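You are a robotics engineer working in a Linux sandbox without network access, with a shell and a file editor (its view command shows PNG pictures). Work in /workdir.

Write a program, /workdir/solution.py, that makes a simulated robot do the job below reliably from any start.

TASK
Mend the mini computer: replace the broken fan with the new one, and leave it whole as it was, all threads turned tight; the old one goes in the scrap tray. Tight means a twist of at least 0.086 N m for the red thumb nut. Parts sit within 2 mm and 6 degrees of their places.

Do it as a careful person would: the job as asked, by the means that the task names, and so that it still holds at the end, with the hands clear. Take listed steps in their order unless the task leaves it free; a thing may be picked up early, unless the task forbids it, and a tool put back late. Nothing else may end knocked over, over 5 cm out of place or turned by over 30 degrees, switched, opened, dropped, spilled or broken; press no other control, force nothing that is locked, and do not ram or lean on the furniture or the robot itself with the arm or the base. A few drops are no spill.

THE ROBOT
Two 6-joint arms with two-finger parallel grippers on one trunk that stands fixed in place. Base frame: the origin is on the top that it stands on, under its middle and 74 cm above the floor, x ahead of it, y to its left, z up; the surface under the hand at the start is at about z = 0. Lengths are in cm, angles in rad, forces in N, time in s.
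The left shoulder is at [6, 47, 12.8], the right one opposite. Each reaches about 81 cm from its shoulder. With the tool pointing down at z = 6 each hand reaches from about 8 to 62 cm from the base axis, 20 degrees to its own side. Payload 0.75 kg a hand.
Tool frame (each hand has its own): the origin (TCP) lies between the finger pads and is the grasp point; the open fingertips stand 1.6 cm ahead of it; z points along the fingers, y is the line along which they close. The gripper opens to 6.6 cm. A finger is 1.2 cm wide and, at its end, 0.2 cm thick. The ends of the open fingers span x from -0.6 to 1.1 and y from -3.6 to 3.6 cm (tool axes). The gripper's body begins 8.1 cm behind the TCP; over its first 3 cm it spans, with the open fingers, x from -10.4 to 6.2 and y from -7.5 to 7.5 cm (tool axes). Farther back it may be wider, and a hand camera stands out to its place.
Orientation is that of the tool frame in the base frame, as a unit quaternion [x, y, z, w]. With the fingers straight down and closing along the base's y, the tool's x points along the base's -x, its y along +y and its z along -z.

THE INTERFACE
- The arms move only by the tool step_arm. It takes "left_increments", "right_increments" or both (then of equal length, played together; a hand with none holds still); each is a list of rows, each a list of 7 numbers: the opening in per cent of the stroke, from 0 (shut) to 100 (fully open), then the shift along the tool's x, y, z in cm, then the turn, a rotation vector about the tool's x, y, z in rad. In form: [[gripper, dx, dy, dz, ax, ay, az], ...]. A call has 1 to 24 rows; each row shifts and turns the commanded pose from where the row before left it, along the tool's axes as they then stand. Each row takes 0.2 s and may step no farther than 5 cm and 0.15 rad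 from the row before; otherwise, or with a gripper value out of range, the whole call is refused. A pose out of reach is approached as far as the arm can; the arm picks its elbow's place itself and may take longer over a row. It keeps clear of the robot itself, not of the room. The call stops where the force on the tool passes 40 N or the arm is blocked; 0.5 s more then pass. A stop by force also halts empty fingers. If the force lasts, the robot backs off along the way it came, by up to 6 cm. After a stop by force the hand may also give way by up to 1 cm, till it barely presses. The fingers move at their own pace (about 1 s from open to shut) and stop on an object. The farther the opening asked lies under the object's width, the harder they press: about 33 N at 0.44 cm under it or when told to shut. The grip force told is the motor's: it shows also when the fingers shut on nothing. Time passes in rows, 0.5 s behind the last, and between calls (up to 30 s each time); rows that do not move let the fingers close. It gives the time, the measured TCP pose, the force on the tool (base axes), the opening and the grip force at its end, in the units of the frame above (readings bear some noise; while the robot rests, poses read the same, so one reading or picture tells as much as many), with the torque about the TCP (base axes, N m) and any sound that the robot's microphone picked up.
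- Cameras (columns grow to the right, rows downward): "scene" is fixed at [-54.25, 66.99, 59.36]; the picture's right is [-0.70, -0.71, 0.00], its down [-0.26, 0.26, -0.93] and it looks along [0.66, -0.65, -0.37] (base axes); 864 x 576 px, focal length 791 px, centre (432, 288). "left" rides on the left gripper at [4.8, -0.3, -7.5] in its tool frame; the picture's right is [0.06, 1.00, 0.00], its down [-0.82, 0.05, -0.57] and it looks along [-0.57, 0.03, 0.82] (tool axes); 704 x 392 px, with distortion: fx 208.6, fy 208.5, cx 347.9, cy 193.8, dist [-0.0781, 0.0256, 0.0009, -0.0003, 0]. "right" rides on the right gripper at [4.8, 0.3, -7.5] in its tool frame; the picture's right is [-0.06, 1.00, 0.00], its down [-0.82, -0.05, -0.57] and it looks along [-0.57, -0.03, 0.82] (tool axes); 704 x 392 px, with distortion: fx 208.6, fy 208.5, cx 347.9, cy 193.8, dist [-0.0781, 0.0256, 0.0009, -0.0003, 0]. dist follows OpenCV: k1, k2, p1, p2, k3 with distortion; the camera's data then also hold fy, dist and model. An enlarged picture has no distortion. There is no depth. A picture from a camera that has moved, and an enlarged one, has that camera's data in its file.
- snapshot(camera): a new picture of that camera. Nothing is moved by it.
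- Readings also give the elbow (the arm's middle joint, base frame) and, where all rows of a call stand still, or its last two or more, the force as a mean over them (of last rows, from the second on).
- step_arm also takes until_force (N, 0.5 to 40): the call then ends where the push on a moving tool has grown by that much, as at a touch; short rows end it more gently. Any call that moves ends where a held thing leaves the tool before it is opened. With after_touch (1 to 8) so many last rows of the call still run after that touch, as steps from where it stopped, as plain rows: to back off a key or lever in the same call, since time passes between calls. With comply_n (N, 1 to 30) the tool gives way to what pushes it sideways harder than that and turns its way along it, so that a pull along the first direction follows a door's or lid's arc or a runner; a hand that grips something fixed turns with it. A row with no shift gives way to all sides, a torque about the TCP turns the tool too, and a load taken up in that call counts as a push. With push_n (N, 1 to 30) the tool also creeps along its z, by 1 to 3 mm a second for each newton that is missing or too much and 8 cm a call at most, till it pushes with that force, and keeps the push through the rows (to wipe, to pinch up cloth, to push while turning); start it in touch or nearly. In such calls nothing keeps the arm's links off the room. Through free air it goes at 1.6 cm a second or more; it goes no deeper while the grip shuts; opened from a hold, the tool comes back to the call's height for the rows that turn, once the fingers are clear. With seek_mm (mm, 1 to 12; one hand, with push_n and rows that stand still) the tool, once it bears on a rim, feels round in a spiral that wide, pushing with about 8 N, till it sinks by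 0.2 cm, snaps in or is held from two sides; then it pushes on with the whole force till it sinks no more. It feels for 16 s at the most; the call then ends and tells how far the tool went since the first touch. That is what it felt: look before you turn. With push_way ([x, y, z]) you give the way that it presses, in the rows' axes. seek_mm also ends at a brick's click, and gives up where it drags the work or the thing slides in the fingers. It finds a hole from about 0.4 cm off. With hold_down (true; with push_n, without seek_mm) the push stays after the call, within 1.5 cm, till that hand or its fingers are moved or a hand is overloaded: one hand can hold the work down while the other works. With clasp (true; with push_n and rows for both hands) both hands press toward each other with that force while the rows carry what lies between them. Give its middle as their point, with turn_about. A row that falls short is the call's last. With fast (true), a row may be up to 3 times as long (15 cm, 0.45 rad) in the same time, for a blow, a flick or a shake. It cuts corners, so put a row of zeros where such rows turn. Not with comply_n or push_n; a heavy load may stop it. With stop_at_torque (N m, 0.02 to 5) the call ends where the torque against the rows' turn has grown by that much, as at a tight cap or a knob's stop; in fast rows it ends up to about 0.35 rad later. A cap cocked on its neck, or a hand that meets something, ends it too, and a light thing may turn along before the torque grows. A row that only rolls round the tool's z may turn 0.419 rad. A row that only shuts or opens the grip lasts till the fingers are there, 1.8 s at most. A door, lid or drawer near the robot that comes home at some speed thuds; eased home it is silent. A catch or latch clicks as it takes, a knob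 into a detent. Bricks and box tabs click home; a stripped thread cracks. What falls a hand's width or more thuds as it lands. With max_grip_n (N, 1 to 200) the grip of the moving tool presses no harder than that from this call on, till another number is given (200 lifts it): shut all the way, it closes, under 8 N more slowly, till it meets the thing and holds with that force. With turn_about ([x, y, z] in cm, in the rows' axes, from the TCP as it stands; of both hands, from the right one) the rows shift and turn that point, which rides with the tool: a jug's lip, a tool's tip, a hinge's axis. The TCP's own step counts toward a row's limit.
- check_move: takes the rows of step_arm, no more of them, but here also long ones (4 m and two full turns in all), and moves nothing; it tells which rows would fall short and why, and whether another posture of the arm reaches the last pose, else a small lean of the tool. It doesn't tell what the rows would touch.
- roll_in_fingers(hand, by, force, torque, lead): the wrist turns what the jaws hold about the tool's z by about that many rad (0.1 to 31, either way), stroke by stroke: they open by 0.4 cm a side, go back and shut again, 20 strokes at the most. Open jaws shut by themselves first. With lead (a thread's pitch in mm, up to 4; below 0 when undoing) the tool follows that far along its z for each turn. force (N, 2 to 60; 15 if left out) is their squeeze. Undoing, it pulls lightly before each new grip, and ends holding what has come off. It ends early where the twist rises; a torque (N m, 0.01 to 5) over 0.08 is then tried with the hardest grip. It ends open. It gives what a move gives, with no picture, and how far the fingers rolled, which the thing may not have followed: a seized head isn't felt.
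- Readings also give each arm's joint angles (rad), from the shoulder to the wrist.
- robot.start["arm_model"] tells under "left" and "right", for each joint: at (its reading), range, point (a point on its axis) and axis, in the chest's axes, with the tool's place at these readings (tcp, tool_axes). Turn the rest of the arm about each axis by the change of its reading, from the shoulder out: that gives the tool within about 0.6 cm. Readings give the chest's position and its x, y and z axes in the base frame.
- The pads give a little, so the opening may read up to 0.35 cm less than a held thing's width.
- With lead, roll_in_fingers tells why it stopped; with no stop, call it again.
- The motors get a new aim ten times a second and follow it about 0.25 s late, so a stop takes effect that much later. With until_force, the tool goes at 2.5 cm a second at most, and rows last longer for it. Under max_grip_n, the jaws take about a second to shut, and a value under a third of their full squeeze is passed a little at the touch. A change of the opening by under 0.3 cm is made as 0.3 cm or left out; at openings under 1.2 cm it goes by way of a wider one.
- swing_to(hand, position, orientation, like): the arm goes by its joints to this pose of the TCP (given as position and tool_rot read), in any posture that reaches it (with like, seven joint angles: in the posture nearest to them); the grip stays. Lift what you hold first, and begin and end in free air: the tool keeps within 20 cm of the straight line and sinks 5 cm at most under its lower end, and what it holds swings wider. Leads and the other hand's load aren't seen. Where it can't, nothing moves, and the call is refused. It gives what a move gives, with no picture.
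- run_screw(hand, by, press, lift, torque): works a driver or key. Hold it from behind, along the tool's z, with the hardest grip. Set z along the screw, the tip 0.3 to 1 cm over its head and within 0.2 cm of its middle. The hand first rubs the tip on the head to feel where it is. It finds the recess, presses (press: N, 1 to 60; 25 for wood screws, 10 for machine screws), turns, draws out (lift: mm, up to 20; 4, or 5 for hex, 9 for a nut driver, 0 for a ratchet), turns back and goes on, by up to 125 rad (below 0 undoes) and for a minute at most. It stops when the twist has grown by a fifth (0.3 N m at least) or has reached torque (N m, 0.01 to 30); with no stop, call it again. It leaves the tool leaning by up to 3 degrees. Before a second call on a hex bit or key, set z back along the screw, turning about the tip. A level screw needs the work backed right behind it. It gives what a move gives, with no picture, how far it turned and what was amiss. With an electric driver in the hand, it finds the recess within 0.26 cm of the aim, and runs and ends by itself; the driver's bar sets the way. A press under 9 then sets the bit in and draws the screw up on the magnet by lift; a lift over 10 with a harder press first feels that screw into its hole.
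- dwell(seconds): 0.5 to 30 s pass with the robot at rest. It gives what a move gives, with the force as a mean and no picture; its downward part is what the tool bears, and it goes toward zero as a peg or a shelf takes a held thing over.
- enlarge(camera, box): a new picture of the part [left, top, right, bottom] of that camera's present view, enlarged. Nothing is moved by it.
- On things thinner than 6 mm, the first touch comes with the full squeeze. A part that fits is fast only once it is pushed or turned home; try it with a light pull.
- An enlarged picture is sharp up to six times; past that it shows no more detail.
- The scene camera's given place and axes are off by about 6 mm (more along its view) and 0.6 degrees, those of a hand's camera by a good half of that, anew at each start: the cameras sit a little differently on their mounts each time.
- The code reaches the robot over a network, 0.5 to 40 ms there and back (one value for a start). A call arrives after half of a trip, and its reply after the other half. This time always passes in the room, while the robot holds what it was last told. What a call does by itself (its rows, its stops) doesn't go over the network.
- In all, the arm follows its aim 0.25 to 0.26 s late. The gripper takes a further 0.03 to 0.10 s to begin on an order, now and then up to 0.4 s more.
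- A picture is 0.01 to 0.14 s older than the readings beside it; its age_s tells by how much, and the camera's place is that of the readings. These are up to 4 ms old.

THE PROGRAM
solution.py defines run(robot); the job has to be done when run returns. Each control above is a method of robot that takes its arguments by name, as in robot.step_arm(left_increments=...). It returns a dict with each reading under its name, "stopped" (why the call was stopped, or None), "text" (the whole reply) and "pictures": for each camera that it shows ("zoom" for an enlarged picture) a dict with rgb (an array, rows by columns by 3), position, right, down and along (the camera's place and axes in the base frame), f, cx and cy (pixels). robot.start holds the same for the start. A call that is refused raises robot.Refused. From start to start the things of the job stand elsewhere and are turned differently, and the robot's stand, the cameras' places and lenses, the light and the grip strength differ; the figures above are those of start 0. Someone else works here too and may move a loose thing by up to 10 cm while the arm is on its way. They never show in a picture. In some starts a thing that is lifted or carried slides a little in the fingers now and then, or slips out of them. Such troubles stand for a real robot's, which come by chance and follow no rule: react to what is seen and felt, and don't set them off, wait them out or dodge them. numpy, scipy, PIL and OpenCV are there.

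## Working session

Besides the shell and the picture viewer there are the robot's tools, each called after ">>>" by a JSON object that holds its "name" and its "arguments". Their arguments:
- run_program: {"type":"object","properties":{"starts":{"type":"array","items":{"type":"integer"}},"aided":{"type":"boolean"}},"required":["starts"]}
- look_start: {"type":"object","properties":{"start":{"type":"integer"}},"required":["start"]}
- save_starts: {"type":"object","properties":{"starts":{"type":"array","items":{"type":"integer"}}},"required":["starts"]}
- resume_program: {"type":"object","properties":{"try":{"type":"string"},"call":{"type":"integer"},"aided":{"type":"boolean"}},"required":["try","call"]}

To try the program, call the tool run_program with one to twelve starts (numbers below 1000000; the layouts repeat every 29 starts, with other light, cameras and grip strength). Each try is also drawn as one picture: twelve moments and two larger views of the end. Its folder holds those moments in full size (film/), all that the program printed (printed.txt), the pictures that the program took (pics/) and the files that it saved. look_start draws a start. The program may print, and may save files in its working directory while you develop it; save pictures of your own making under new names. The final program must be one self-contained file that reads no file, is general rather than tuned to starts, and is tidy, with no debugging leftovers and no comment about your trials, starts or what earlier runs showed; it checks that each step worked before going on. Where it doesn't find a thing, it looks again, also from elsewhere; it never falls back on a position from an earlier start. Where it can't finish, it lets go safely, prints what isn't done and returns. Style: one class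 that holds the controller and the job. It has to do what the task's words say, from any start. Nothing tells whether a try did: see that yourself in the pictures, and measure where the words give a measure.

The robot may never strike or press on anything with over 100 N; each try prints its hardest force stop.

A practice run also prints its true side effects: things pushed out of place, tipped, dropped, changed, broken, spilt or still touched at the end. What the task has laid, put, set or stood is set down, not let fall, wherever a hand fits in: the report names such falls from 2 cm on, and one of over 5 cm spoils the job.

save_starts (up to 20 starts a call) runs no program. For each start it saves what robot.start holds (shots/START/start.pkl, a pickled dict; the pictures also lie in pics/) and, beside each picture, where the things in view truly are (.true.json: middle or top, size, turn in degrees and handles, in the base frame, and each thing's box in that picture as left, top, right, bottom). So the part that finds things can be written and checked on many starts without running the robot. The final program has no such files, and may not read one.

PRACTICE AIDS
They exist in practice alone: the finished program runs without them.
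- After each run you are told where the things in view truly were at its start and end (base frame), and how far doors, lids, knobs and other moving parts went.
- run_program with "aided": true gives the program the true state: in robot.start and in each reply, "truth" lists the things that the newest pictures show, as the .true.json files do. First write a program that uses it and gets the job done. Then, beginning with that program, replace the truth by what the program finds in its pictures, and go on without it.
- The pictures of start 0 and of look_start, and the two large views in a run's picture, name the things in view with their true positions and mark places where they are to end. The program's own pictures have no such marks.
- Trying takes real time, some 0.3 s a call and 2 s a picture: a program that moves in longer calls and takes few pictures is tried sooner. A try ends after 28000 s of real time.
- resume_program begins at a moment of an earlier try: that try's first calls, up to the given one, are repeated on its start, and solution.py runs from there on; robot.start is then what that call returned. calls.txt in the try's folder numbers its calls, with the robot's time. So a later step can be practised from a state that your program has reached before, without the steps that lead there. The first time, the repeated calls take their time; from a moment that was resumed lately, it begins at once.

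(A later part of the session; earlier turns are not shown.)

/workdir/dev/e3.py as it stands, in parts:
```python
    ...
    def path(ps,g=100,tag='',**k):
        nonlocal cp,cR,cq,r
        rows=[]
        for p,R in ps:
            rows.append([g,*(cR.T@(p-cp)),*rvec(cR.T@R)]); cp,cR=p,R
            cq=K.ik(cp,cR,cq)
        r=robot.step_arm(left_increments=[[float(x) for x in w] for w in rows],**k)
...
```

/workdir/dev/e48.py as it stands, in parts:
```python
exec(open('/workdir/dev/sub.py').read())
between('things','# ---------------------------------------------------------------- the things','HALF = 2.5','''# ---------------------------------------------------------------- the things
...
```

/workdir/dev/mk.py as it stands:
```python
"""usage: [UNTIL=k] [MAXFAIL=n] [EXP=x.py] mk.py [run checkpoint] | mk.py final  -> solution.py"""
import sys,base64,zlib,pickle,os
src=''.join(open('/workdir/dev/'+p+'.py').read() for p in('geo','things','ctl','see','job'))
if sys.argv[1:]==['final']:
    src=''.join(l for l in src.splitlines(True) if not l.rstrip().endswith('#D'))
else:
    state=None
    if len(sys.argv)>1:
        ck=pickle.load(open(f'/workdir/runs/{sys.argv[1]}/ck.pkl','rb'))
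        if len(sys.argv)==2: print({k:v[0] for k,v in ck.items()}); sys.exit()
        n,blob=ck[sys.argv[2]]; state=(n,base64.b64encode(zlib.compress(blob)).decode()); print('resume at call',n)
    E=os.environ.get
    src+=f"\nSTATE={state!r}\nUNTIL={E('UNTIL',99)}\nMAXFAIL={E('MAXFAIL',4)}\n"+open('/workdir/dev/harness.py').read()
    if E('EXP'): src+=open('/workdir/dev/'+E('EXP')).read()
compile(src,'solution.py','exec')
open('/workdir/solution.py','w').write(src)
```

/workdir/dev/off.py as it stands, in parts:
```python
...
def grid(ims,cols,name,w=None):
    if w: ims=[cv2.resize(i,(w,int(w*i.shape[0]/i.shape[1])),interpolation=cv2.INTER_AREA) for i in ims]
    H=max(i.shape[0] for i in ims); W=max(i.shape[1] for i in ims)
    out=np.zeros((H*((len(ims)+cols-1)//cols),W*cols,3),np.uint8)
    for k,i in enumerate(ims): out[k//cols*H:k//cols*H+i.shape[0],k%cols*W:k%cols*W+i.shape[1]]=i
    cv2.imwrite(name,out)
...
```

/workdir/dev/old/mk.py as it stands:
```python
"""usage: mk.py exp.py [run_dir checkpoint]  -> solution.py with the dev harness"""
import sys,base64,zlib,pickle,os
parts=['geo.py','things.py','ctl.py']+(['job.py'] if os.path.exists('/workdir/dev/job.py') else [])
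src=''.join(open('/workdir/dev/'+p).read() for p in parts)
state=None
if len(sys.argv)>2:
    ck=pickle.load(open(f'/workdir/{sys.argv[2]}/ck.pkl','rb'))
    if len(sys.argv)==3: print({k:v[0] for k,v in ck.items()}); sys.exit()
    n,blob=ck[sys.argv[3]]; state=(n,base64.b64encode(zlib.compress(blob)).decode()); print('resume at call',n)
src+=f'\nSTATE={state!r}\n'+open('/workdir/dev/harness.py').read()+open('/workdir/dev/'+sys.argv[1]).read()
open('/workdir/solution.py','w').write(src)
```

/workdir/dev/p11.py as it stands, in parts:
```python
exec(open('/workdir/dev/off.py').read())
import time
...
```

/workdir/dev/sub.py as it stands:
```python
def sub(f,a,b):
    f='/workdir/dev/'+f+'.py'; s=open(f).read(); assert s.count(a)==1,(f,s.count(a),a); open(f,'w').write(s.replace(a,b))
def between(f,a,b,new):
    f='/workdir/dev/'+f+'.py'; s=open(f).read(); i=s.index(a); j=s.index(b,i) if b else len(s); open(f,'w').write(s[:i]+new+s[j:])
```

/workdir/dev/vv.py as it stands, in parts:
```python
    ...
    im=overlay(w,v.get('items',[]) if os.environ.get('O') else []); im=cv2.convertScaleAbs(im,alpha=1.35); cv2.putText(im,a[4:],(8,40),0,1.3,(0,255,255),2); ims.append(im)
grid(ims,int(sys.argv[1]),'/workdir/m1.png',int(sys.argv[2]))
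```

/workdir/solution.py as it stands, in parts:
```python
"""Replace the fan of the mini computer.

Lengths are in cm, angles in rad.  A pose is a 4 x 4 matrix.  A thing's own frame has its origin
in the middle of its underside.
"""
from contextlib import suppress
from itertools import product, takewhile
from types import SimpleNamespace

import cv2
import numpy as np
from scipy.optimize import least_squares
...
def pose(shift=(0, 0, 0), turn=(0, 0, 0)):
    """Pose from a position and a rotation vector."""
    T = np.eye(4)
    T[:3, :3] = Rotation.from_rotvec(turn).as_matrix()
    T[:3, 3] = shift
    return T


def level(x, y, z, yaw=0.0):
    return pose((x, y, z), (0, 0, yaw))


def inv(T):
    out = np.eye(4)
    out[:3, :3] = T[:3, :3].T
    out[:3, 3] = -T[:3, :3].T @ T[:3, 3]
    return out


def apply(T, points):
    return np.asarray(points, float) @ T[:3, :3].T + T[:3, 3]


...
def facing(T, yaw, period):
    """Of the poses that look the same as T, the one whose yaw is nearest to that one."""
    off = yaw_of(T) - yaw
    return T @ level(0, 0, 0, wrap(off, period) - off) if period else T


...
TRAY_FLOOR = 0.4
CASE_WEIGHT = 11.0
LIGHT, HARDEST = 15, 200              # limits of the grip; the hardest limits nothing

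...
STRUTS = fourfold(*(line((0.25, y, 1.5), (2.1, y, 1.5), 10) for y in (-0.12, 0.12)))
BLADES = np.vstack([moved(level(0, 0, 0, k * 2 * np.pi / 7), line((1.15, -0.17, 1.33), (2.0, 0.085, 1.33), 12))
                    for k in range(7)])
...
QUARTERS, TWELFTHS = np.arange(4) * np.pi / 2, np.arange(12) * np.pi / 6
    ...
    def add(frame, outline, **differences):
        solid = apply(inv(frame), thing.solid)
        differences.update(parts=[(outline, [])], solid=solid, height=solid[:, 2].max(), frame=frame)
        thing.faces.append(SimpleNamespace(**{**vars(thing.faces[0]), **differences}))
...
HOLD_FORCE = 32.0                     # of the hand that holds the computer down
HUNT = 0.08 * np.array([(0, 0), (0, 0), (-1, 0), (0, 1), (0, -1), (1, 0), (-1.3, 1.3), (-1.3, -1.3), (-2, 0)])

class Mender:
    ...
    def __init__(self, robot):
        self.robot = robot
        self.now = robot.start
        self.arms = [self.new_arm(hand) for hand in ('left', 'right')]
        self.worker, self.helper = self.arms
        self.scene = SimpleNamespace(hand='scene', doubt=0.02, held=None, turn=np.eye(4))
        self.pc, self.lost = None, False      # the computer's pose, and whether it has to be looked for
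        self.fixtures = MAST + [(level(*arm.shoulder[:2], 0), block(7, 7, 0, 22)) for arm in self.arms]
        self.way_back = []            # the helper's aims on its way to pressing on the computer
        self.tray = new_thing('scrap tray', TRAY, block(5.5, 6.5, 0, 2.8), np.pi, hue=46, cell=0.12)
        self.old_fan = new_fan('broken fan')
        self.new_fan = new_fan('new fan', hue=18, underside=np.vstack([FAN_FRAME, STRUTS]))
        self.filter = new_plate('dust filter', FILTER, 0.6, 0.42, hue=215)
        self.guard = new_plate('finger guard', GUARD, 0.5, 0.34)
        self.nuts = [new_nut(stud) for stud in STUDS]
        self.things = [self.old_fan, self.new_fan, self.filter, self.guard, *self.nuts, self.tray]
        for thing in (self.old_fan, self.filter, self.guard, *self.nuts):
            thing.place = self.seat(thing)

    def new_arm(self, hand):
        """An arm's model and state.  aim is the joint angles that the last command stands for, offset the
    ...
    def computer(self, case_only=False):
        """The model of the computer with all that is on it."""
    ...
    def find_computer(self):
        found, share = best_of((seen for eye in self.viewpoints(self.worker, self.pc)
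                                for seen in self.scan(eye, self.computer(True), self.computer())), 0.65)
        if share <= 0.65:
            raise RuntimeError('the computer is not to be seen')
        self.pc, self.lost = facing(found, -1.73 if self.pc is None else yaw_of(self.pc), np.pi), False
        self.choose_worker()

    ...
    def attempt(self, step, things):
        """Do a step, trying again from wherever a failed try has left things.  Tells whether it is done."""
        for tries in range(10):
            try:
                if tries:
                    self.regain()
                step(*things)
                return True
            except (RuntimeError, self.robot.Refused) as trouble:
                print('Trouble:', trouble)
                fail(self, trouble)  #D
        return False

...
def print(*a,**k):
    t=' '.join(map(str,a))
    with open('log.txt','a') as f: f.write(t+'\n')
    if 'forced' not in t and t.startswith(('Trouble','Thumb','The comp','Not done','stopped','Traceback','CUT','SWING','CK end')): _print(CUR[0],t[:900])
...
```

```bash
cd /workdir && f() { grep -v "^CK\|scan .* 0.0$" runs/$1/log.txt | sed 's/np.float64//; s/array//' | cut -c1-150 | grep -B$3 -A$4 -m1 "$2"; echo ------; }; f 051_start0 "passed its limit" 16 6;  f 051_start0 "Trouble: the new fan is not where" 8 3; f 051_start22 "settle failed" 14 22; f 051_start2 "Trouble: the finger guard is not to be seen" 8 2; f 051_start21 "Trouble: the fingers missed" 10 2
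```

```text
  scan left 396 thumb nut 1 [22.84  5.39  3.97] 0.97 [22.872  5.408  4.321] 0.1
  grip tilt 0.0 hold 0.0 tool 0.0 1.6 -2.54 -0.56
 loose 397 0.71 [-0.1  0.6  1.1  0.  -0.1  0. ]
  grip tilt 0.0 hold 0.0 tool 0.0 1.6 -2.38 -0.56
 loose 398 0.68 [-0.1  0.   1.   0.2 -0.2 -0. ]
  settle 3 [-2.2 -0.2  2.  -0.3 -0.4 -0.2]
 loose 399 0.53 [-0.5 -0.9  2.   0.1 -0.2 -0. ]
Trouble: the thumb nut is not where it was
FAIL at call 1082 see_loose:1164 < pick_up:1231 < regain:1674 < attempt:1682
  scan left 401 thumb nut 1 [52.76 16.17  0.  ] 0.51 [52.552 16.056  0.219] 0.3
  scan left 403 thumb nut 1 [53.64  9.9   0.  ] 0.42 [53.364 10.145  0.563] 0.2
  scan left 405 thumb nut 1 [22.84  5.39  3.97] 1.0 [22.861  5.434  4.287] 0.1
  grip tilt 0.0 hold 17.0 tool 17.0 1.6 -0.68 -0.67
 loose 406 0.98 [-0.3  0.   1.8 -0.  -0.  -0. ]
  grip tilt 0.0 hold 0.0 tool 0.0 1.6 -3.45 -0.23
 loose 407 0.99 [ 0.4  0.8  1.4  0.4 -0.3  0. ]
CUT stopped in row 7 (left hand): the force on the tool passed its limit at 44 N (the readings are from after the stop); the commanded pose is now the
Trouble: the left arm stopped: stopped in row 7 (left hand): the force on the tool passed its limit at 44 N (the readings are from after the stop); th
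FAIL at call 1103 play:660 < shake:707 < settle:715 < pick_up:1230 < regain:1674 < attempt:1682
  grip tilt 0.5 hold 0.0 tool 1.0 1.6 -3.16 -0.43
 loose 408 0.7 [ 0.2 -0.5 -1.8  0.1 -0.1  0. ]
  grip tilt 0.0 hold 17.0 tool 17.0 1.6 -0.64 -0.67
 loose 409 0.98 [-0.6  0.   1.2  0.   0.  -0. ]
------
 load 182 0.78 [ 0.   0.   0.   0.1 -0.1  0. ]
  settle 1 [ 0.  -2.   0.1  0.5 -0.3  0.3]
  down [-2.4  1.8 -1.8 -0.  -0.8  0.3] 1.71
  grip tilt 0.0 hold 0.0 tool 0.0 5.0 1.4 -0.1
 loose 183 0.97 [ 5.4  3.8  0.6  0.4  0.  -0.6]
  marks [1.0, 0.33, 0.25, 0.14, 0.2]
  grip tilt 0.0 hold 0.0 tool 0.0 5.0 0.26 -0.5
 loose 184 0.0 
Trouble: the new fan is not where it was
FAIL at call 490 see_loose:1164 < pick_up:1229 < fetch:1276 < fit_plate:1602 < attempt:1683
  scan left 186 new fan 1 [ 6.516 -8.184  0.   ] 0.98 [ 6.462 -8.22   0.029] 0.1
  grip tilt 0.0 hold 0.0 tool 0.0 5.0 1.96 -0.12
------
  scan left 323 thumb nut 12 [55.84  5.61  0.  ] 0.44 [55.197  6.006  0.011] 0.3
  scan left 329 thumb nut 12 [49.35 17.49  0.  ] 0.59 [49.48  18.633 -0.143] 1.6
  scan left 330 thumb nut 12 [47.48 18.15  0.  ] 0.59 [47.641 17.332  0.094] 0.3
  scan left 337 thumb nut 12 [57.16  6.93  0.  ] 0.53 [57.209  6.657 -0.529] 0.2
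  scan scene 340 thumb nut 1 [15.47 27.39  0.  ] 0.47 [16.337 26.768  0.025] 1.3
  scan scene 341 thumb nut 1 [ 57.6  -18.37   0.  ] 0.49 [ 57.475 -19.301   0.481] 0.6
  scan scene 343 thumb nut 12 [ 56.94 -17.71   0.  ] 0.38 [ 56.668 -17.402   0.57 ] 1.1
  scan scene 344 thumb nut 12 [16.9  26.18  0.  ] 0.8 [17.463 25.893 -0.018] 1.4
  grip tilt 90.0 hold 73.0 tool 17.0 1.6 -1.85 -0.33
 loose 345 0.81 [ 0.1 -7.1  6.4 -0.  -0.1 -0.6]
  grip tilt 90.0 hold 73.0 tool 17.0 1.6 -0.25 -0.34
 loose 346 0.97 [ 1.2 -0.6 -2.3  0.   0.   0.1]
  settle 2 [ 0.7 -1.9  1.4  0.1  0.1  0.2]
 loose 347 0.99 [ 0.5 -0.2 -0.6  0.  -0.3 -0. ]
  settle failed 5 [-1.6  4.6 -5.7 -1.1 -0.7  0.1]
Trouble: the left hand does not get to its place
FAIL at call 836 settle:725 < pick_up:1232 < fetch:1276 < screw_on:1623 < attempt:1683
  grip tilt 90.3 hold 90.0 tool 0.0 1.6 -1.27 -0.23
 loose 348 0.95 [-1.1  0.   1.8  0.   1.  -0.2]
  grip tilt 90.0 hold 73.0 tool 17.0 1.6 -1.07 -0.8
 loose 349 0.88 [-1.8  0.2 -2.8 -0.  -1.   0.2]
  settle 2 [-0.8  0.3  1.8 -0.2 -0.2 -0.2]
 loose 350 0.93 [ 0.3 -0.1 -0.7  0.1 -0.1  0.2]
  settle failed 4 [ 0.5 -3.7 -5.2  1.1  0.5 -0.3]
Trouble: the left hand does not get to its place
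FAIL at call 855 settle:725 < pick_up:1232 < fetch:1276 < screw_on:1623 < attempt:1683
  grip tilt 91.1 hold 58.0 tool 33.0 1.6 -2.03 -1.31
 loose 351 0.95 [-1.1  0.5  0.8  0.1 -0.1 -0.2]
  grip tilt 90.0 hold 58.0 tool 32.0 1.6 -1.73 -1.27
 loose 352 0.82 [ 1.3 -0.3 -0.9 -0.1 -0.8  0. ]
  settle 2 [ 0.6  1.4  2.4 -0.4 -0.2  0.1]
 loose 353 0.0 
Trouble: the thumb nut is not where it was
FAIL at call 871 see_loose:1164 < pick_up:1231 < fetch:1276 < screw_on:1623 < attempt:1683
  scan left 355 thumb nut 1 [20.86 24.97  0.  ] 0.97 [20.854 24.928  0.129] 0.1
  grip tilt 0.0 hold 0.0 tool 0.0 1.6 0.33 -0.11
 loose 356 0.97 [ 0.1  0.5  1.  -0.2  0.2 -0. ]
------
  grip tilt 9.9 hold 0.0 tool 10.0 5.0 -0.04 -0.23
 loose 268 0.95 [-0.5 -1.3 -0.3  1.3 -1.7  0.8]
  grip tilt 10.3 hold 0.0 tool 10.0 5.0 -0.12 -0.25
 loose 269 0.89 [-0.1  0.2  0.1  0.5 -0.3  0.2]
  settle 1 [-0.   2.9 -0.2 -0.3 -0.4 -0.3]
 loose 270 0.76 [-0.1 -0.1 -0.1  0.  -0.  -0.1]
  settle 2 [ 0.3 -0.4 -0.5  0.2 -0.   0.2]
  shut 4.91 33.1 [-12.5   0.5  18.1]
Trouble: the finger guard is not to be seen in the fingers
FAIL at call 742 see_load:1150 < pick_up:1236 < fetch:1276 < fit_plate:1602 < attempt:1683
  lay [ 2. 16.] [0. 0. 0.] 2.47
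------
  scan left 193 new fan 1 [22.092 10.164  3.97 ] 0.88 [22.182 10.164  5.262] 0.4
  grip tilt 0.0 hold 0.0 tool 0.0 5.0 -3.49 -0.61
 loose 194 0.91 [-0.8  0.1 12.8  0.2  0.4  0.1]
  marks [0.94, 0.15, 0.26, 0.21, 0.15]
  grip tilt 0.0 hold 0.0 tool 0.0 5.0 -3.31 -0.61
 loose 195 0.91 [ 0.2 -0.2 -0.1  0.1  0.1  0.1]
  settle 2 [-1.5  0.7  2.1 -0.  -0.2 -0.2]
 loose 196 0.85 [-0.  -0.2 -0.1  0.1 -0.  -0. ]
  settle 7 [ 0.2 -1.1  0.5  0.1 -0.2 -0.1]
  shut 5.87 33.2 [-12.5   1.1  19.6]
Trouble: the fingers missed the new fan
FAIL at call 583 close_on:1191 < pick_up:1233 < regain:1674 < attempt:1682
  grip tilt 0.2 hold 0.0 tool 0.0 5.0 -3.5 -0.58
------
```

```bash
cd /workdir && grep -il "refused" runs/*/log.txt | head; python3 - <<'E'
import re
exec(open('/workdir/dev/sub.py').read())
for f in ('things','ctl','see','job'):
    p=f'/workdir/dev/{f}.py'; s=open(p).read()
    s=re.sub(r'(?<![.\w])new_(thing|plate|fan|nut)\(',r'make_\1(',s).replace('new_arm(','make_arm(')
    open(p,'w').write(s)
between('geo','"""Replace the fan','from contextlib','''"""Replace the fan of the mini computer.

The nuts, the guard and the filter come off the two studs and are stood on the table, the broken fan
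goes into the scrap tray, and the stack is built up again on the new fan.  Things are found and
measured by fitting their outlines to the edges in a picture.  The joints are soft and their readings
are off, so each arm first gauges itself against the computer, and fine moves are steered by sight.

Lengths are in cm, angles in rad.  A pose is a 4 x 4 matrix.  A thing's own frame has its origin
in the middle of its underside.
"""
''')
sub('things',"CASE_WEIGHT = 11.0\n","CASE_WEIGHT = 11.0                    # N\nFRONTWARD = -1.73                     # the case looks the same from both ends: the yaw nearer to this is taken\n")
sub('see',"facing(found, -1.73 if self.pc is None","facing(found, FRONTWARD if self.pc is None")
sub('job',"for tries in range(10):","for tries in range(TRIES):")
sub('ctl',"HUNT = 0.08 *","TRIES = 14                            # of each step\n# Where to try next, outward and sideways, when a thing is blocked on the studs' tips.\nHUNT = 0.08 *")
E
python3 dev/mk.py final; wc solution.py; awk 'length>120{print FILENAME":"FNR": "length": "$0}' solution.py; cat > dev/lint.py <<'E'
import ast,re,builtins,symtable
src=open('/workdir/solution.py').read(); t=ast.parse(src)
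loads=[n.id for n in ast.walk(t) if isinstance(n,ast.Name) and isinstance(n.ctx,ast.Load)]
attrs=[n.attr for n in ast.walk(t) if isinstance(n,ast.Attribute) and isinstance(n.ctx,ast.Load)]
top=set()
for n in t.body:
    if isinstance(n,(ast.FunctionDef,ast.ClassDef)): top.add(n.name)
    elif isinstance(n,ast.Assign): top|={m.id for x in n.targets for m in ast.walk(x) if isinstance(m,ast.Name)}
    elif isinstance(n,(ast.Import,ast.ImportFrom)): top|={a.asname or a.name for a in n.names}
print('unused top',[n for n in top if n not in loads and n!='run'])
cls=[n for n in t.body if isinstance(n,ast.ClassDef)][0]
meth=[n.name for n in cls.body if isinstance(n,ast.FunctionDef)]
print('unused methods',[m for m in meth if m not in attrs and m!='__init__'],'dups',{m for m in meth if meth.count(m)>1})
stored={n.attr for n in ast.walk(t) if isinstance(n,ast.Attribute) and isinstance(n.ctx,ast.Store)}
print('stored never read',stored-set(attrs))
selfattr={n.attr for n in ast.walk(t) if isinstance(n,ast.Attribute) and isinstance(n.value,ast.Name) and n.value.id=='self'}
print('self undefined',selfattr-stored-set(meth))
def walk(s):
    for x in s.get_symbols():
        if x.is_global() and x.is_referenced() and x.get_name() not in top and not hasattr(builtins,x.get_name()): print('undefined',x.get_name(),s.get_name())
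    for c in s.get_children(): walk(c)
walk(symtable.symtable(src,'s','exec'))
for f in ast.walk(t):
    if isinstance(f,ast.FunctionDef):
        L={n.id for n in ast.walk(f) if isinstance(n,ast.Name) and isinstance(n.ctx,ast.Load)}
        S={n.id for n in ast.walk(f) if isinstance(n,ast.Name) and isinstance(n.ctx,ast.Store)}|{a.arg for a in f.args.args}
        if S-L-{'_','self'}: print('unused local',f.name,S-L-{'_','self'})
        if S&top: print('shadows',f.name,S&top)
print('prints',re.findall(r'print\(.*',src))
E
python3 dev/lint.py
```

```text
 1692 11010 86822 solution.py
solution.py:1158: 126:             marks = [(BLADES, T @ level(0, 0, 0, turn), thing.faces[0]) for turn in QUARTERS] + [(STRUTS, T, thing.faces[-1])]
solution.py:1552: 121:             return fan.pose is not None and (np.abs(apply(inv(self.tray.pose), fan.pose[:3, 3])) < (2.7, 3.7, 1.3)).all()
unused top []
unused methods [] dups set()
stored never read set()
self undefined set()
undefined stud top
undefined x top
undefined s top
undefined edge top
undefined r top
undefined n top
undefined k top
prints ["print(f'Thumb nut tightened to about {np.mean(twists[-2:]):.2f} N m.')", "print('Trouble:', trouble)", "print('Trouble:', trouble)", "print('Not done:', '; '.join(name for name, *_ in steps[done:]))", "print('The computer is mended.')"]
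```

```bash
cd /workdir && python3 - <<'E'
exec(open('/workdir/dev/sub.py').read())
sub('see',"""            marks = [(BLADES, T @ level(0, 0, 0, turn), thing.faces[0]) for turn in QUARTERS] + [(STRUTS, T, thing.faces[-1])]
""","""            marks = [(BLADES, T @ level(0, 0, 0, turn), thing.faces[0]) for turn in QUARTERS]
            marks.append((STRUTS, T, thing.faces[-1]))
""")
sub('job',"""            return fan.pose is not None and (np.abs(apply(inv(self.tray.pose), fan.pose[:3, 3])) < (2.7, 3.7, 1.3)).all()
""","""            return fan.pose is not None and all(np.abs((inv(self.tray.pose) @ fan.pose)[:3, 3]) < (2.7, 3.7, 1.3))
""")
E
python3 dev/mk.py final; awk 'length>120{print FILENAME":"FNR": "length}' solution.py; python3 dev/lint.py | grep -v "undefined .* top"; grep -n "#" solution.py | grep -v -- "-----" | cut -c1-150
```

```text
unused top []
unused methods [] dups set()
stored never read set()
self undefined set()
prints ["print(f'Thumb nut tightened to about {np.mean(twists[-2:]):.2f} N m.')", "print('Trouble:', trouble)", "print('Trouble:', trouble)", "print('Not done:', '; '.join(name for name, *_ in steps[done:]))", "print('The computer is mended.')"]
87:DOWN = pose(turn=(0, np.pi, 0))       # fingers down, camera looking along +x
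92:JOINTS = [0, 1, 3, 4, 5, 6]           # the readings that belong to real joints
93:STIFFNESS = np.array([43, 265, 227, 78, 37, 10.4])     # of the joints, N m per rad
94:SHOULDER_SPARE = 11.0                 # what the shoulder's motor gives beyond the arm's weight, N m
134:# An outline is an array of edge points: position, tangent and the normal of the face that must
135:# be turned to the camera for the point to show.
188:TIP = 1.6                             # fingertips ahead of the TCP
190:PAD = (TIP_NEAR + TIP_FAR) / 2        # the pads' middle, along the tool's x
191:PITCHES = (-0.87, 0.65)               # how far the hand can lean over the table: on its camera, on its bracket
435:# A model has parts, each an outline with the solids that can hide it; the first part is the one
436:# searched for, on a grid of that cell size.  period is the turn after which it looks the same.
438:HALF = 2.5                            # half the side of the fans, the filter and the guard
442:THREAD = 0.42                         # how far a nut rises before it is free
443:TIGHT = 0.086                         # the least twist of a tight nut, N m
445:CASE_WEIGHT = 11.0                    # N
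446:FRONTWARD = -1.73                     # the case looks the same from both ends: the yaw nearer to this is taken
447:LIGHT, HARDEST = 15, 200              # limits of the grip; the hardest limits nothing
575:DITHER = np.array([0.016, 0.026, -0.021, 0.031, 0.023, 0.039])     # beyond each joint's friction
576:REACH = 59.5                          # from shoulder to wrist, with the elbow still bent a little
577:WRIST = (0, 0, -20)                   # in the tool's frame
578:ROLL = 2.9                            # how far the wrist is rolled either way
580:CLEAR = 13.0                          # at this height the tool passes over everything with its load
581:GAUGED = 0.01                         # the doubt in a hand camera's tilt, once its arm has been gauged
582:LEANING = 0.1                         # from this tilt on, a thing is not taken to lie flat
583:HOLD_FORCE = 32.0                     # of the hand that holds the computer down
584:TRIES = 14                            # of each step
585:# Where to try next, outward and sideways, when a thing is blocked on the studs' tips.
599:        self.pc, self.lost = None, False      # the computer's pose, and whether it has to be looked for
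601:        self.way_back = []            # the helper's aims on its way to pressing on the computer
619:        signs = np.r_[np.ones(5), -np.sign(axes[5] @ tool[:3, 2])]      # so that both wrists roll the same way
1126:        if tilt_of(arm.hold @ DOWN) > 0.7:    # its top is turned from the camera
1383:            # Where the plate keeps tipping in the fingers at one place, the other stud holds it back.
1525:        if self.draws_off(nut):               # upside down, it slides over the thread
1601:        except RuntimeError as trouble:       # as when the nut meets its seat in the middle of a stroke
```

```bash
cd /workdir && mkdir -p dev/old/v49 && cp dev/{geo,things,ctl,see,job}.py solution.py dev/old/v49/ && md5sum solution.py
```

```text
9e129c237956a074499af27cac1d04e3  solution.py
```

>>> {"name": "run_program", "arguments": {"starts": [221,223,203,205,206,210,212,216,217,224,225,226]}}

```text
start 221: the program ran to its end; ended at 1881 s after 898 calls; force stops 0; side effects: none; picture: runs/052_start221/film.png
truly, at the start (base frame, cm): mini computer middle [24.1, 10.7, 4.4], turned -57.0 degrees; new fan middle [14.5, -4.6, 0.8], turned -29.0 degrees; dust filter middle [24.1, 10.7, 7.0], turned -57.0 degrees; finger guard middle [24.1, 10.7, 7.5], turned -57.0 degrees; red thumb nut middle [21.4, 11.3, 8.3], turned -57.0 degrees; red thumb nut middle [26.9, 10.1, 8.3], turned -57.0 degrees; broken fan middle [24.1, 10.7, 5.9], turned -57.0 degrees; scrap tray top [35.3, -12.8, 0.4], turned -32.0 degrees; scrap tray middle [35.3, -12.8, 1.4], turned -32.0 degrees; leaflet middle [59.5, 1.2, 13.3], turned -97.0 degrees
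truly, at the end (base frame, cm): mini computer middle [24.4, 11.1, 4.4], turned -61.0 degrees; new fan middle [24.3, 11.1, 5.9], turned -61.0 degrees; dust filter middle [24.3, 11.0, 7.0], turned -61.0 degrees; finger guard middle [24.4, 11.1, 7.5], turned -62.0 degrees; red thumb nut middle [21.6, 11.8, 8.3], turned -56.0 degrees; red thumb nut middle [27.1, 10.3, 8.3], turned -107.0 degrees; broken fan middle [35.7, -12.3, 1.2], turned -33.0 degrees; scrap tray top [34.7, -13.5, 0.4], turned -32.0 degrees; scrap tray middle [34.7, -13.5, 1.4], turned -32.0 degrees
Trouble: the left arm stopped: stopped in row 6 (left hand): the held thing left the tool; the commanded pose is now the measured one
Thumb nut tightened to about 0.19 N m.
Thumb nut tightened to about 0.18 N m.
The computer is mended.

start 223: the program ran to its end; ended at 2387 s after 972 calls; force stops 0; side effects: none; picture: runs/052_start223/film.png
truly, at the start (base frame, cm): mini computer middle [22.8, 6.9, 4.4], turned -106.0 degrees; new fan middle [32.7, -12.5, 0.8], turned -78.0 degrees; dust filter middle [22.8, 6.9, 7.0], turned -106.0 degrees; finger guard middle [22.8, 6.9, 7.5], turned -106.0 degrees; red thumb nut middle [21.5, 9.4, 8.3], turned -106.0 degrees; red thumb nut middle [24.2, 4.4, 8.3], turned -106.0 degrees; broken fan middle [22.8, 6.9, 5.9], turned -106.0 degrees; scrap tray top [38.4, -26.1, 0.4], turned -109.0 degrees; leaflet middle [55.9, 15.6, 13.3], turned -78.0 degrees; scrap tray middle [38.4, -26.1, 1.4], turned -109.0 degrees
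truly, at the end (base frame, cm): mini computer middle [22.6, 7.3, 4.4], turned -106.0 degrees; new fan middle [22.6, 7.2, 5.9], turned -106.0 degrees; dust filter middle [22.6, 7.2, 7.0], turned -106.0 degrees; finger guard middle [22.6, 7.2, 7.5], turned -106.0 degrees; red thumb nut middle [21.2, 9.8, 8.3], turned -151.0 degrees; red thumb nut middle [23.9, 4.8, 8.3], turned -138.0 degrees; broken fan middle [38.8, -25.8, 1.2], turned 71.0 degrees; scrap tray top [38.4, -26.1, 0.4], turned -109.0 degrees; scrap tray middle [38.4, -26.1, 1.4], turned -109.0 degrees; leaflet middle [55.9, 15.6, 13.3], turned -78.0 degrees
Trouble: the new fan is not where it was
Thumb nut tightened to about 0.16 N m.
Trouble: the left arm stopped: stopped in row 16 (left hand): the held thing left the tool; the commanded pose is now the measured one
Thumb nut tightened to about 0.21 N m.
The computer is mended.

start 203: the program ran to its end; ended at 2107 s after 880 calls; force stops 0; side effects: none; picture: runs/052_start203/film.png
truly, at the start (base frame, cm): mini computer middle [19.9, 2.5, 4.4], turned -38.0 degrees; new fan middle [36.7, -12.6, 0.8], turned 46.0 degrees; dust filter middle [19.9, 2.5, 7.0], turned -38.0 degrees; finger guard middle [19.9, 2.5, 7.5], turned -38.0 degrees; red thumb nut middle [17.0, 2.1, 8.3], turned -38.0 degrees; red thumb nut middle [22.7, 2.8, 8.3], turned -38.0 degrees; broken fan middle [19.9, 2.5, 5.9], turned -38.0 degrees; scrap tray top [31.2, -25.9, 0.4], turned -108.0 degrees; scrap tray middle [31.2, -25.9, 1.4], turned -108.0 degrees; leaflet middle [54.7, -2.5, 13.3], turned -82.0 degrees
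truly, at the end (base frame, cm): mini computer middle [19.8, 2.4, 4.4], turned -37.0 degrees; new fan middle [19.8, 2.4, 5.9], turned -38.0 degrees; dust filter middle [19.8, 2.4, 7.0], turned -38.0 degrees; finger guard middle [19.9, 2.3, 7.5], turned -37.0 degrees; red thumb nut middle [17.0, 2.0, 8.3], turned -91.0 degrees; red thumb nut middle [22.6, 2.8, 8.3], turned -55.0 degrees; broken fan middle [31.7, -25.9, 1.2], turned -108.0 degrees; scrap tray top [31.2, -25.9, 0.4], turned -108.0 degrees; scrap tray middle [31.2, -25.9, 1.4], turned -108.0 degrees
Trouble: the finger guard is not where it was
Thumb nut tightened to about 0.17 N m.
Thumb nut tightened to about 0.21 N m.
The computer is mended.

start 205: the program ran to its end; ended at 1834 s after 868 calls; force stops 0; side effects: none; picture: runs/052_start205/film.png
truly, at the start (base frame, cm): mini computer middle [24.4, 7.1, 4.4], turned -38.0 degrees; new fan middle [21.4, -11.2, 0.8], turned 104.0 degrees; dust filter middle [24.4, 7.1, 7.0], turned -38.0 degrees; finger guard middle [24.4, 7.1, 7.5], turned -38.0 degrees; red thumb nut middle [21.5, 6.8, 8.3], turned -38.0 degrees; red thumb nut middle [27.2, 7.4, 8.3], turned -38.0 degrees; broken fan middle [24.4, 7.1, 5.9], turned -38.0 degrees; scrap tray top [33.1, -24.4, 0.4], turned -73.0 degrees; scrap tray middle [33.1, -24.4, 1.4], turned -73.0 degrees; leaflet middle [57.1, 2.3, 13.3], turned -83.0 degrees
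truly, at the end (base frame, cm): mini computer middle [24.3, 7.2, 4.4], turned -38.0 degrees; new fan middle [24.3, 7.2, 5.9], turned -38.0 degrees; dust filter middle [24.3, 7.2, 7.0], turned -38.0 degrees; finger guard middle [24.3, 7.2, 7.5], turned -39.0 degrees; red thumb nut middle [21.5, 6.9, 8.3], turned -86.0 degrees; red thumb nut middle [27.1, 7.5, 8.3], turned -67.0 degrees; broken fan middle [34.0, -24.2, 1.2], turned 18.0 degrees; scrap tray top [33.1, -24.4, 0.4], turned -73.0 degrees; scrap tray middle [33.1, -24.4, 1.4], turned -73.0 degrees
Trouble: the new fan is not where it was
Thumb nut tightened to about 0.17 N m.
Thumb nut tightened to about 0.17 N m.
The computer is mended.

start 206: the program ran to its end; ended at 1806 s after 835 calls; force stops 0; side effects: none; picture: runs/052_start206/film.png
truly, at the start (base frame, cm): mini computer middle [20.2, 8.7, 4.4], turned -21.0 degrees; new fan middle [15.9, -4.9, 0.8], turned 10.0 degrees; dust filter middle [20.2, 8.7, 7.0], turned -21.0 degrees; finger guard middle [20.2, 8.7, 7.5], turned -21.0 degrees; red thumb nut middle [17.6, 7.6, 8.3], turned -21.0 degrees; red thumb nut middle [22.8, 9.9, 8.3], turned -21.0 degrees; broken fan middle [20.2, 8.7, 5.9], turned -21.0 degrees; scrap tray top [37.8, -17.6, 0.4], turned -7.0 degrees; scrap tray middle [37.8, -17.6, 1.4], turned -7.0 degrees; leaflet middle [49.6, 15.5, 13.3], turned -84.0 degrees
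truly, at the end (base frame, cm): mini computer middle [20.1, 8.8, 4.4], turned -21.0 degrees; new fan middle [20.1, 8.8, 5.9], turned -21.0 degrees; dust filter middle [20.1, 8.7, 7.0], turned -23.0 degrees; finger guard middle [20.1, 8.7, 7.5], turned -23.0 degrees; red thumb nut middle [17.5, 7.6, 8.3], turned -75.0 degrees; red thumb nut middle [22.7, 9.9, 8.3], turned 94.0 degrees; broken fan middle [38.0, -17.5, 1.2], turned 83.0 degrees; scrap tray top [37.8, -17.6, 0.4], turned -7.0 degrees; scrap tray middle [37.8, -17.6, 1.4], turned -7.0 degrees; leaflet middle [49.6, 15.5, 13.3], turned -84.0 degrees
Trouble: the left arm stopped: stopped in row 6 (left hand): the held thing left the tool; the commanded pose is now the measured one
Thumb nut tightened to about 0.17 N m.
Trouble: the thumb nut is not where it was
Thumb nut tightened to about 0.18 N m.
The computer is mended.

start 210: the program ran to its end; ended at 2039 s after 935 calls; force stops 0; side effects: none; picture: runs/052_start210/film.png
truly, at the start (base frame, cm): mini computer middle [23.6, 2.0, 4.4], turned -94.0 degrees; new fan middle [26.8, -26.4, 0.8], turned -27.0 degrees; dust filter middle [23.6, 2.0, 7.0], turned -94.0 degrees; finger guard middle [23.6, 2.0, 7.5], turned -94.0 degrees; red thumb nut middle [21.8, 4.1, 8.3], turned -94.0 degrees; red thumb nut middle [25.5, -0.2, 8.3], turned -94.0 degrees; broken fan middle [23.6, 2.0, 5.9], turned -94.0 degrees; leaflet middle [46.5, -2.7, 13.3], turned -79.0 degrees; scrap tray middle [10.5, -25.0, 1.4], turned -108.0 degrees
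truly, at the end (base frame, cm): mini computer middle [23.6, 2.1, 4.4], turned -94.0 degrees; new fan middle [23.6, 2.1, 5.9], turned -94.0 degrees; dust filter middle [23.6, 2.1, 7.0], turned -94.0 degrees; finger guard middle [23.6, 2.1, 7.5], turned -94.0 degrees; red thumb nut middle [21.7, 4.2, 8.3], turned -112.0 degrees; red thumb nut middle [25.4, -0.1, 8.3], turned -115.0 degrees; broken fan middle [10.9, -23.7, 1.2], turned -108.0 degrees; scrap tray middle [10.6, -25.0, 1.4], turned -108.0 degrees
Trouble: the dust filter is not where it was
Thumb nut tightened to about 0.18 N m.
Thumb nut tightened to about 0.17 N m.
The computer is mended.

start 212: the program ran to its end; ended at 1986 s after 923 calls; force stops 0; side effects: none; picture: runs/052_start212/film.png
truly, at the start (base frame, cm): mini computer middle [15.7, 13.7, 4.4], turned -33.0 degrees; new fan middle [14.4, -4.9, 0.8], turned 89.0 degrees; dust filter middle [15.7, 13.7, 7.0], turned -33.0 degrees; finger guard middle [15.7, 13.7, 7.5], turned -33.0 degrees; red thumb nut middle [12.9, 13.2, 8.3], turned -33.0 degrees; red thumb nut middle [18.5, 14.3, 8.3], turned -33.0 degrees; broken fan middle [15.7, 13.7, 5.9], turned -33.0 degrees; scrap tray top [18.7, -23.4, 0.4], turned -56.0 degrees; leaflet middle [43.6, -3.8, 13.3], turned -82.0 degrees; scrap tray middle [18.7, -23.4, 1.4], turned -56.0 degrees
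truly, at the end (base frame, cm): mini computer middle [15.6, 14.0, 4.4], turned -33.0 degrees; new fan middle [15.6, 14.0, 5.9], turned -33.0 degrees; dust filter middle [15.6, 14.0, 7.0], turned -34.0 degrees; finger guard middle [15.6, 14.1, 7.5], turned -33.0 degrees; red thumb nut middle [12.9, 13.4, 8.3], turned -39.0 degrees; red thumb nut middle [18.4, 14.5, 8.3], turned -59.0 degrees; broken fan middle [17.9, -23.6, 1.2], turned -56.0 degrees; scrap tray top [18.7, -23.4, 0.4], turned -56.0 degrees; scrap tray middle [18.7, -23.4, 1.4], turned -56.0 degrees; leaflet middle [43.6, -3.8, 13.3], turned -82.0 degrees
Trouble: the finger guard is not where it was
Thumb nut tightened to about 0.18 N m.
Thumb nut tightened to about 0.18 N m.
The computer is mended.

start 216: the program ran to its end; ended at 1929 s after 874 calls; force stops 0; side effects: none; picture: runs/052_start216/film.png
truly, at the start (base frame, cm): mini computer middle [22.1, 8.7, 4.4], turned -104.0 degrees; new fan middle [18.7, -8.7, 0.8], turned -28.0 degrees; dust filter middle [22.1, 8.7, 7.0], turned -104.0 degrees; finger guard middle [22.1, 8.7, 7.5], turned -104.0 degrees; red thumb nut middle [20.6, 11.2, 8.3], turned -104.0 degrees; red thumb nut middle [23.5, 6.3, 8.3], turned -104.0 degrees; broken fan middle [22.1, 8.7, 5.9], turned -104.0 degrees; scrap tray top [34.9, -15.4, 0.4], turned 165.0 degrees; scrap tray middle [34.9, -15.4, 1.4], turned 165.0 degrees; leaflet middle [55.8, 5.5, 13.3], turned -89.0 degrees
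truly, at the end (base frame, cm): mini computer middle [22.0, 8.7, 4.4], turned -104.0 degrees; new fan middle [22.0, 8.7, 5.9], turned -104.0 degrees; dust filter middle [22.0, 8.7, 7.0], turned -105.0 degrees; finger guard middle [22.0, 8.7, 7.5], turned -103.0 degrees; red thumb nut middle [20.6, 11.2, 8.3], turned -152.0 degrees; red thumb nut middle [23.5, 6.3, 8.3], turned -154.0 degrees; broken fan middle [35.3, -15.0, 1.2], turned 76.0 degrees; scrap tray top [34.9, -15.4, 0.4], turned 165.0 degrees; scrap tray middle [34.9, -15.4, 1.4], turned 165.0 degrees
Thumb nut tightened to about 0.17 N m.
Thumb nut tightened to about 0.17 N m.
The computer is mended.

start 217: the program ran to its end; ended at 1855 s after 823 calls; force stops 0; side effects: none; picture: runs/052_start217/film.png
truly, at the start (base frame, cm): mini computer middle [16.6, 7.1, 4.4], turned -137.0 degrees; new fan middle [37.5, 0.1, 0.8], turned 103.0 degrees; dust filter middle [16.6, 7.1, 7.0], turned -137.0 degrees; finger guard middle [16.6, 7.1, 7.5], turned -137.0 degrees; red thumb nut middle [16.7, 9.9, 8.3], turned -137.0 degrees; red thumb nut middle [16.5, 4.3, 8.3], turned -137.0 degrees; broken fan middle [16.6, 7.1, 5.9], turned -137.0 degrees; scrap tray top [24.9, -16.2, 0.4], turned 144.0 degrees; scrap tray middle [24.9, -16.2, 1.4], turned 144.0 degrees; leaflet middle [56.4, 5.4, 13.3], turned -103.0 degrees
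truly, at the end (base frame, cm): mini computer middle [16.8, 7.1, 4.4], turned -139.0 degrees; new fan middle [16.8, 7.1, 5.9], turned -139.0 degrees; dust filter middle [16.8, 7.1, 7.0], turned -139.0 degrees; finger guard middle [16.8, 7.1, 7.5], turned -139.0 degrees; red thumb nut middle [17.0, 9.9, 8.3], turned -174.0 degrees; red thumb nut middle [16.6, 4.3, 8.3], turned -160.0 degrees; broken fan middle [25.6, -15.3, 1.2], turned -127.0 degrees; scrap tray top [24.9, -16.2, 0.4], turned 144.0 degrees; scrap tray middle [24.9, -16.2, 1.4], turned 144.0 degrees
Thumb nut tightened to about 0.18 N m.
Thumb nut tightened to about 0.17 N m.
The computer is mended.

start 224: the program ran to its end; ended at 1964 s after 887 calls; force stops 0; side effects: none; picture: runs/052_start224/film.png
truly, at the start (base frame, cm): mini computer middle [20.6, 8.9, 4.4], turned -69.0 degrees; new fan middle [36.0, 6.7, 0.8], turned 86.0 degrees; dust filter middle [20.6, 8.9, 7.0], turned -69.0 degrees; finger guard middle [20.6, 8.9, 7.5], turned -69.0 degrees; red thumb nut middle [18.0, 10.0, 8.3], turned -69.0 degrees; red thumb nut middle [23.2, 7.7, 8.3], turned -69.0 degrees; broken fan middle [20.6, 8.9, 5.9], turned -69.0 degrees; scrap tray top [28.6, -12.4, 0.4], turned 155.0 degrees; scrap tray middle [28.6, -12.4, 1.4], turned 155.0 degrees; leaflet middle [58.6, 16.3, 13.3], turned -85.0 degrees
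truly, at the end (base frame, cm): mini computer middle [20.9, 8.8, 4.4], turned -72.0 degrees; new fan middle [20.9, 8.8, 5.9], turned -72.0 degrees; dust filter middle [20.9, 8.8, 7.0], turned -73.0 degrees; finger guard middle [20.9, 8.8, 7.5], turned -73.0 degrees; red thumb nut middle [18.4, 10.1, 8.3], turned -78.0 degrees; red thumb nut middle [23.4, 7.5, 8.3], turned -169.0 degrees; broken fan middle [29.2, -11.5, 1.2], turned -115.0 degrees; scrap tray top [28.6, -12.4, 0.4], turned 155.0 degrees; scrap tray middle [28.6, -12.4, 1.4], turned 155.0 degrees; leaflet middle [58.6, 16.3, 13.3], turned -85.0 degrees
Trouble: the broken fan is not where it was
Thumb nut tightened to about 0.19 N m.
Thumb nut tightened to about 0.18 N m.
The computer is mended.

start 225: the program ran to its end; ended at 2179 s after 946 calls; force stops 0; side effects: none; picture: runs/052_start225/film.png
truly, at the start (base frame, cm): mini computer middle [16.2, 8.6, 4.4], turned -122.0 degrees; new fan middle [14.0, -13.8, 0.8], turned -22.0 degrees; dust filter middle [16.2, 8.6, 7.0], turned -122.0 degrees; finger guard middle [16.2, 8.6, 7.5], turned -122.0 degrees; red thumb nut middle [15.6, 11.3, 8.3], turned -122.0 degrees; red thumb nut middle [16.9, 5.8, 8.3], turned -122.0 degrees; broken fan middle [16.2, 8.6, 5.9], turned -122.0 degrees; scrap tray top [22.2, -30.0, 0.4], turned -96.0 degrees; leaflet middle [43.7, 0.3, 13.3], turned -81.0 degrees; scrap tray middle [22.2, -30.0, 1.4], turned -96.0 degrees
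truly, at the end (base frame, cm): mini computer middle [16.2, 8.6, 4.4], turned -122.0 degrees; new fan middle [16.2, 8.6, 5.9], turned -122.0 degrees; dust filter middle [16.2, 8.6, 7.0], turned -122.0 degrees; finger guard middle [16.2, 8.6, 7.5], turned -122.0 degrees; red thumb nut middle [15.6, 11.3, 8.3], turned -150.0 degrees; red thumb nut middle [16.8, 5.8, 8.3], turned -138.0 degrees; broken fan middle [22.5, -29.9, 1.2], turned 174.0 degrees; scrap tray top [22.2, -30.0, 0.4], turned -96.0 degrees; scrap tray middle [22.2, -30.0, 1.4], turned -96.0 degrees
Trouble: the new fan does not go onto the studs
Trouble: the left arm stopped: out of reach
Trouble: the left arm stopped: stopped in row 5 (left hand): the held thing left the tool; the commanded pose is now the measured one
Thumb nut tightened to about 0.17 N m.
Thumb nut tightened to about 0.18 N m.
The computer is mended.

start 226: the program ran to its end; ended at 2004 s after 913 calls; force stops 1, the hardest at 45 N; side effects: none; picture: runs/052_start226/film.png
truly, at the start (base frame, cm): mini computer middle [14.3, 12.0, 4.4], turned -177.0 degrees; new fan middle [-3.5, -14.4, 0.8], turned -10.0 degrees; dust filter middle [14.3, 12.0, 7.0], turned -177.0 degrees; finger guard middle [14.3, 12.0, 7.5], turned -177.0 degrees; red thumb nut middle [16.2, 14.1, 8.3], turned -177.0 degrees; red thumb nut middle [12.4, 9.9, 8.3], turned -177.0 degrees; broken fan middle [14.3, 12.0, 5.9], turned -177.0 degrees; scrap tray top [20.4, -18.3, 0.4], turned -78.0 degrees; leaflet middle [46.2, -12.6, 13.3], turned -83.0 degrees; scrap tray middle [20.4, -18.3, 1.4], turned -78.0 degrees
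truly, at the end (base frame, cm): mini computer middle [14.1, 12.2, 4.4], turned -178.0 degrees; new fan middle [14.1, 12.2, 5.9], turned -178.0 degrees; dust filter middle [14.1, 12.2, 7.0], turned -178.0 degrees; finger guard middle [14.1, 12.3, 7.5], turned -178.0 degrees; red thumb nut middle [16.0, 14.3, 8.3], turned 174.0 degrees; red thumb nut middle [12.2, 10.1, 8.3], turned 144.0 degrees; broken fan middle [20.4, -18.0, 1.2], turned -168.0 degrees; scrap tray top [20.4, -18.3, 0.4], turned -78.0 degrees; scrap tray middle [20.4, -18.3, 1.4], turned -78.0 degrees; leaflet middle [46.2, -12.6, 13.3], turned -83.0 degrees
Trouble: the left arm stopped: stopped in row 6 (right hand): the force on the tool passed its limit at 45 N (the readings are from after the stop); the commanded pose is now the measured one
Thumb nut tightened to about 0.17 N m.
Thumb nut tightened to about 0.16 N m.
The computer is mended.
```

```bash
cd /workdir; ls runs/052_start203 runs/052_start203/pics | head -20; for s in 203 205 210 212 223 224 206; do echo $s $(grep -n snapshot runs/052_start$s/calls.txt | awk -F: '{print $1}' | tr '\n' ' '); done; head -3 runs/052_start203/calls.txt
```

```text
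runs/052_start203:
calls.txt
film
film.png
pics
printed.txt
solution.py

runs/052_start203/pics:
000_left.json
000_left.png
000_right.json
000_right.png
000_scene.json
000_scene.png
004_scene.json
004_scene.png
005_zoom.json
005_zoom.png
010_right.json
203 3 8 32 54 56 58 575
205 3 8 33 54 56 58 427
210 3 8 33 56 58 63 66 70 542
212 3 8 31 54 56 58 524
223 3 8 31 54 57 59 445
224 3 8 32 55 57 59 407
206 3 8 32 55 57 59 534 715
1 3.4 s step_arm
2 6.1 s step_arm
3 6.1 s snapshot
```

```bash
cd /workdir && cat > dev/pv.py <<'E'
# usage: pv.py cols width run:call:before:after ...  (pictures of a run without the harness)
exec(open('/workdir/dev/off.py').read())
import glob
ims=[]
for a in sys.argv[3:]:
    r,c,b,n=a.split(':'); fs=sorted(glob.glob(f'/workdir/runs/{r}/pics/*.png'),key=lambda f:int(os.path.basename(f).split('_')[0]))
    i=[int(os.path.basename(f).split('_')[0])>=int(c) for f in fs].index(True)
    for f in fs[i-int(b):i+int(n)]:
        im=cv2.convertScaleAbs(cv2.resize(cv2.imread(f),(704,392)),alpha=1.4); cv2.putText(im,r[9:]+' '+os.path.basename(f)[:-4],(8,40),0,1.2,(0,255,255),2); ims.append(im)
grid(ims,int(sys.argv[1]),'/workdir/m1.png',int(sys.argv[2]))
E
python3 dev/pv.py 4 400 052_start203:574:3:1 052_start205:426:3:1 052_start210:541:3:1 052_start212:523:3:1 052_start223:444:3:1 052_start224:406:3:1 052_start206:714:3:1
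```

```text
(no output)
```

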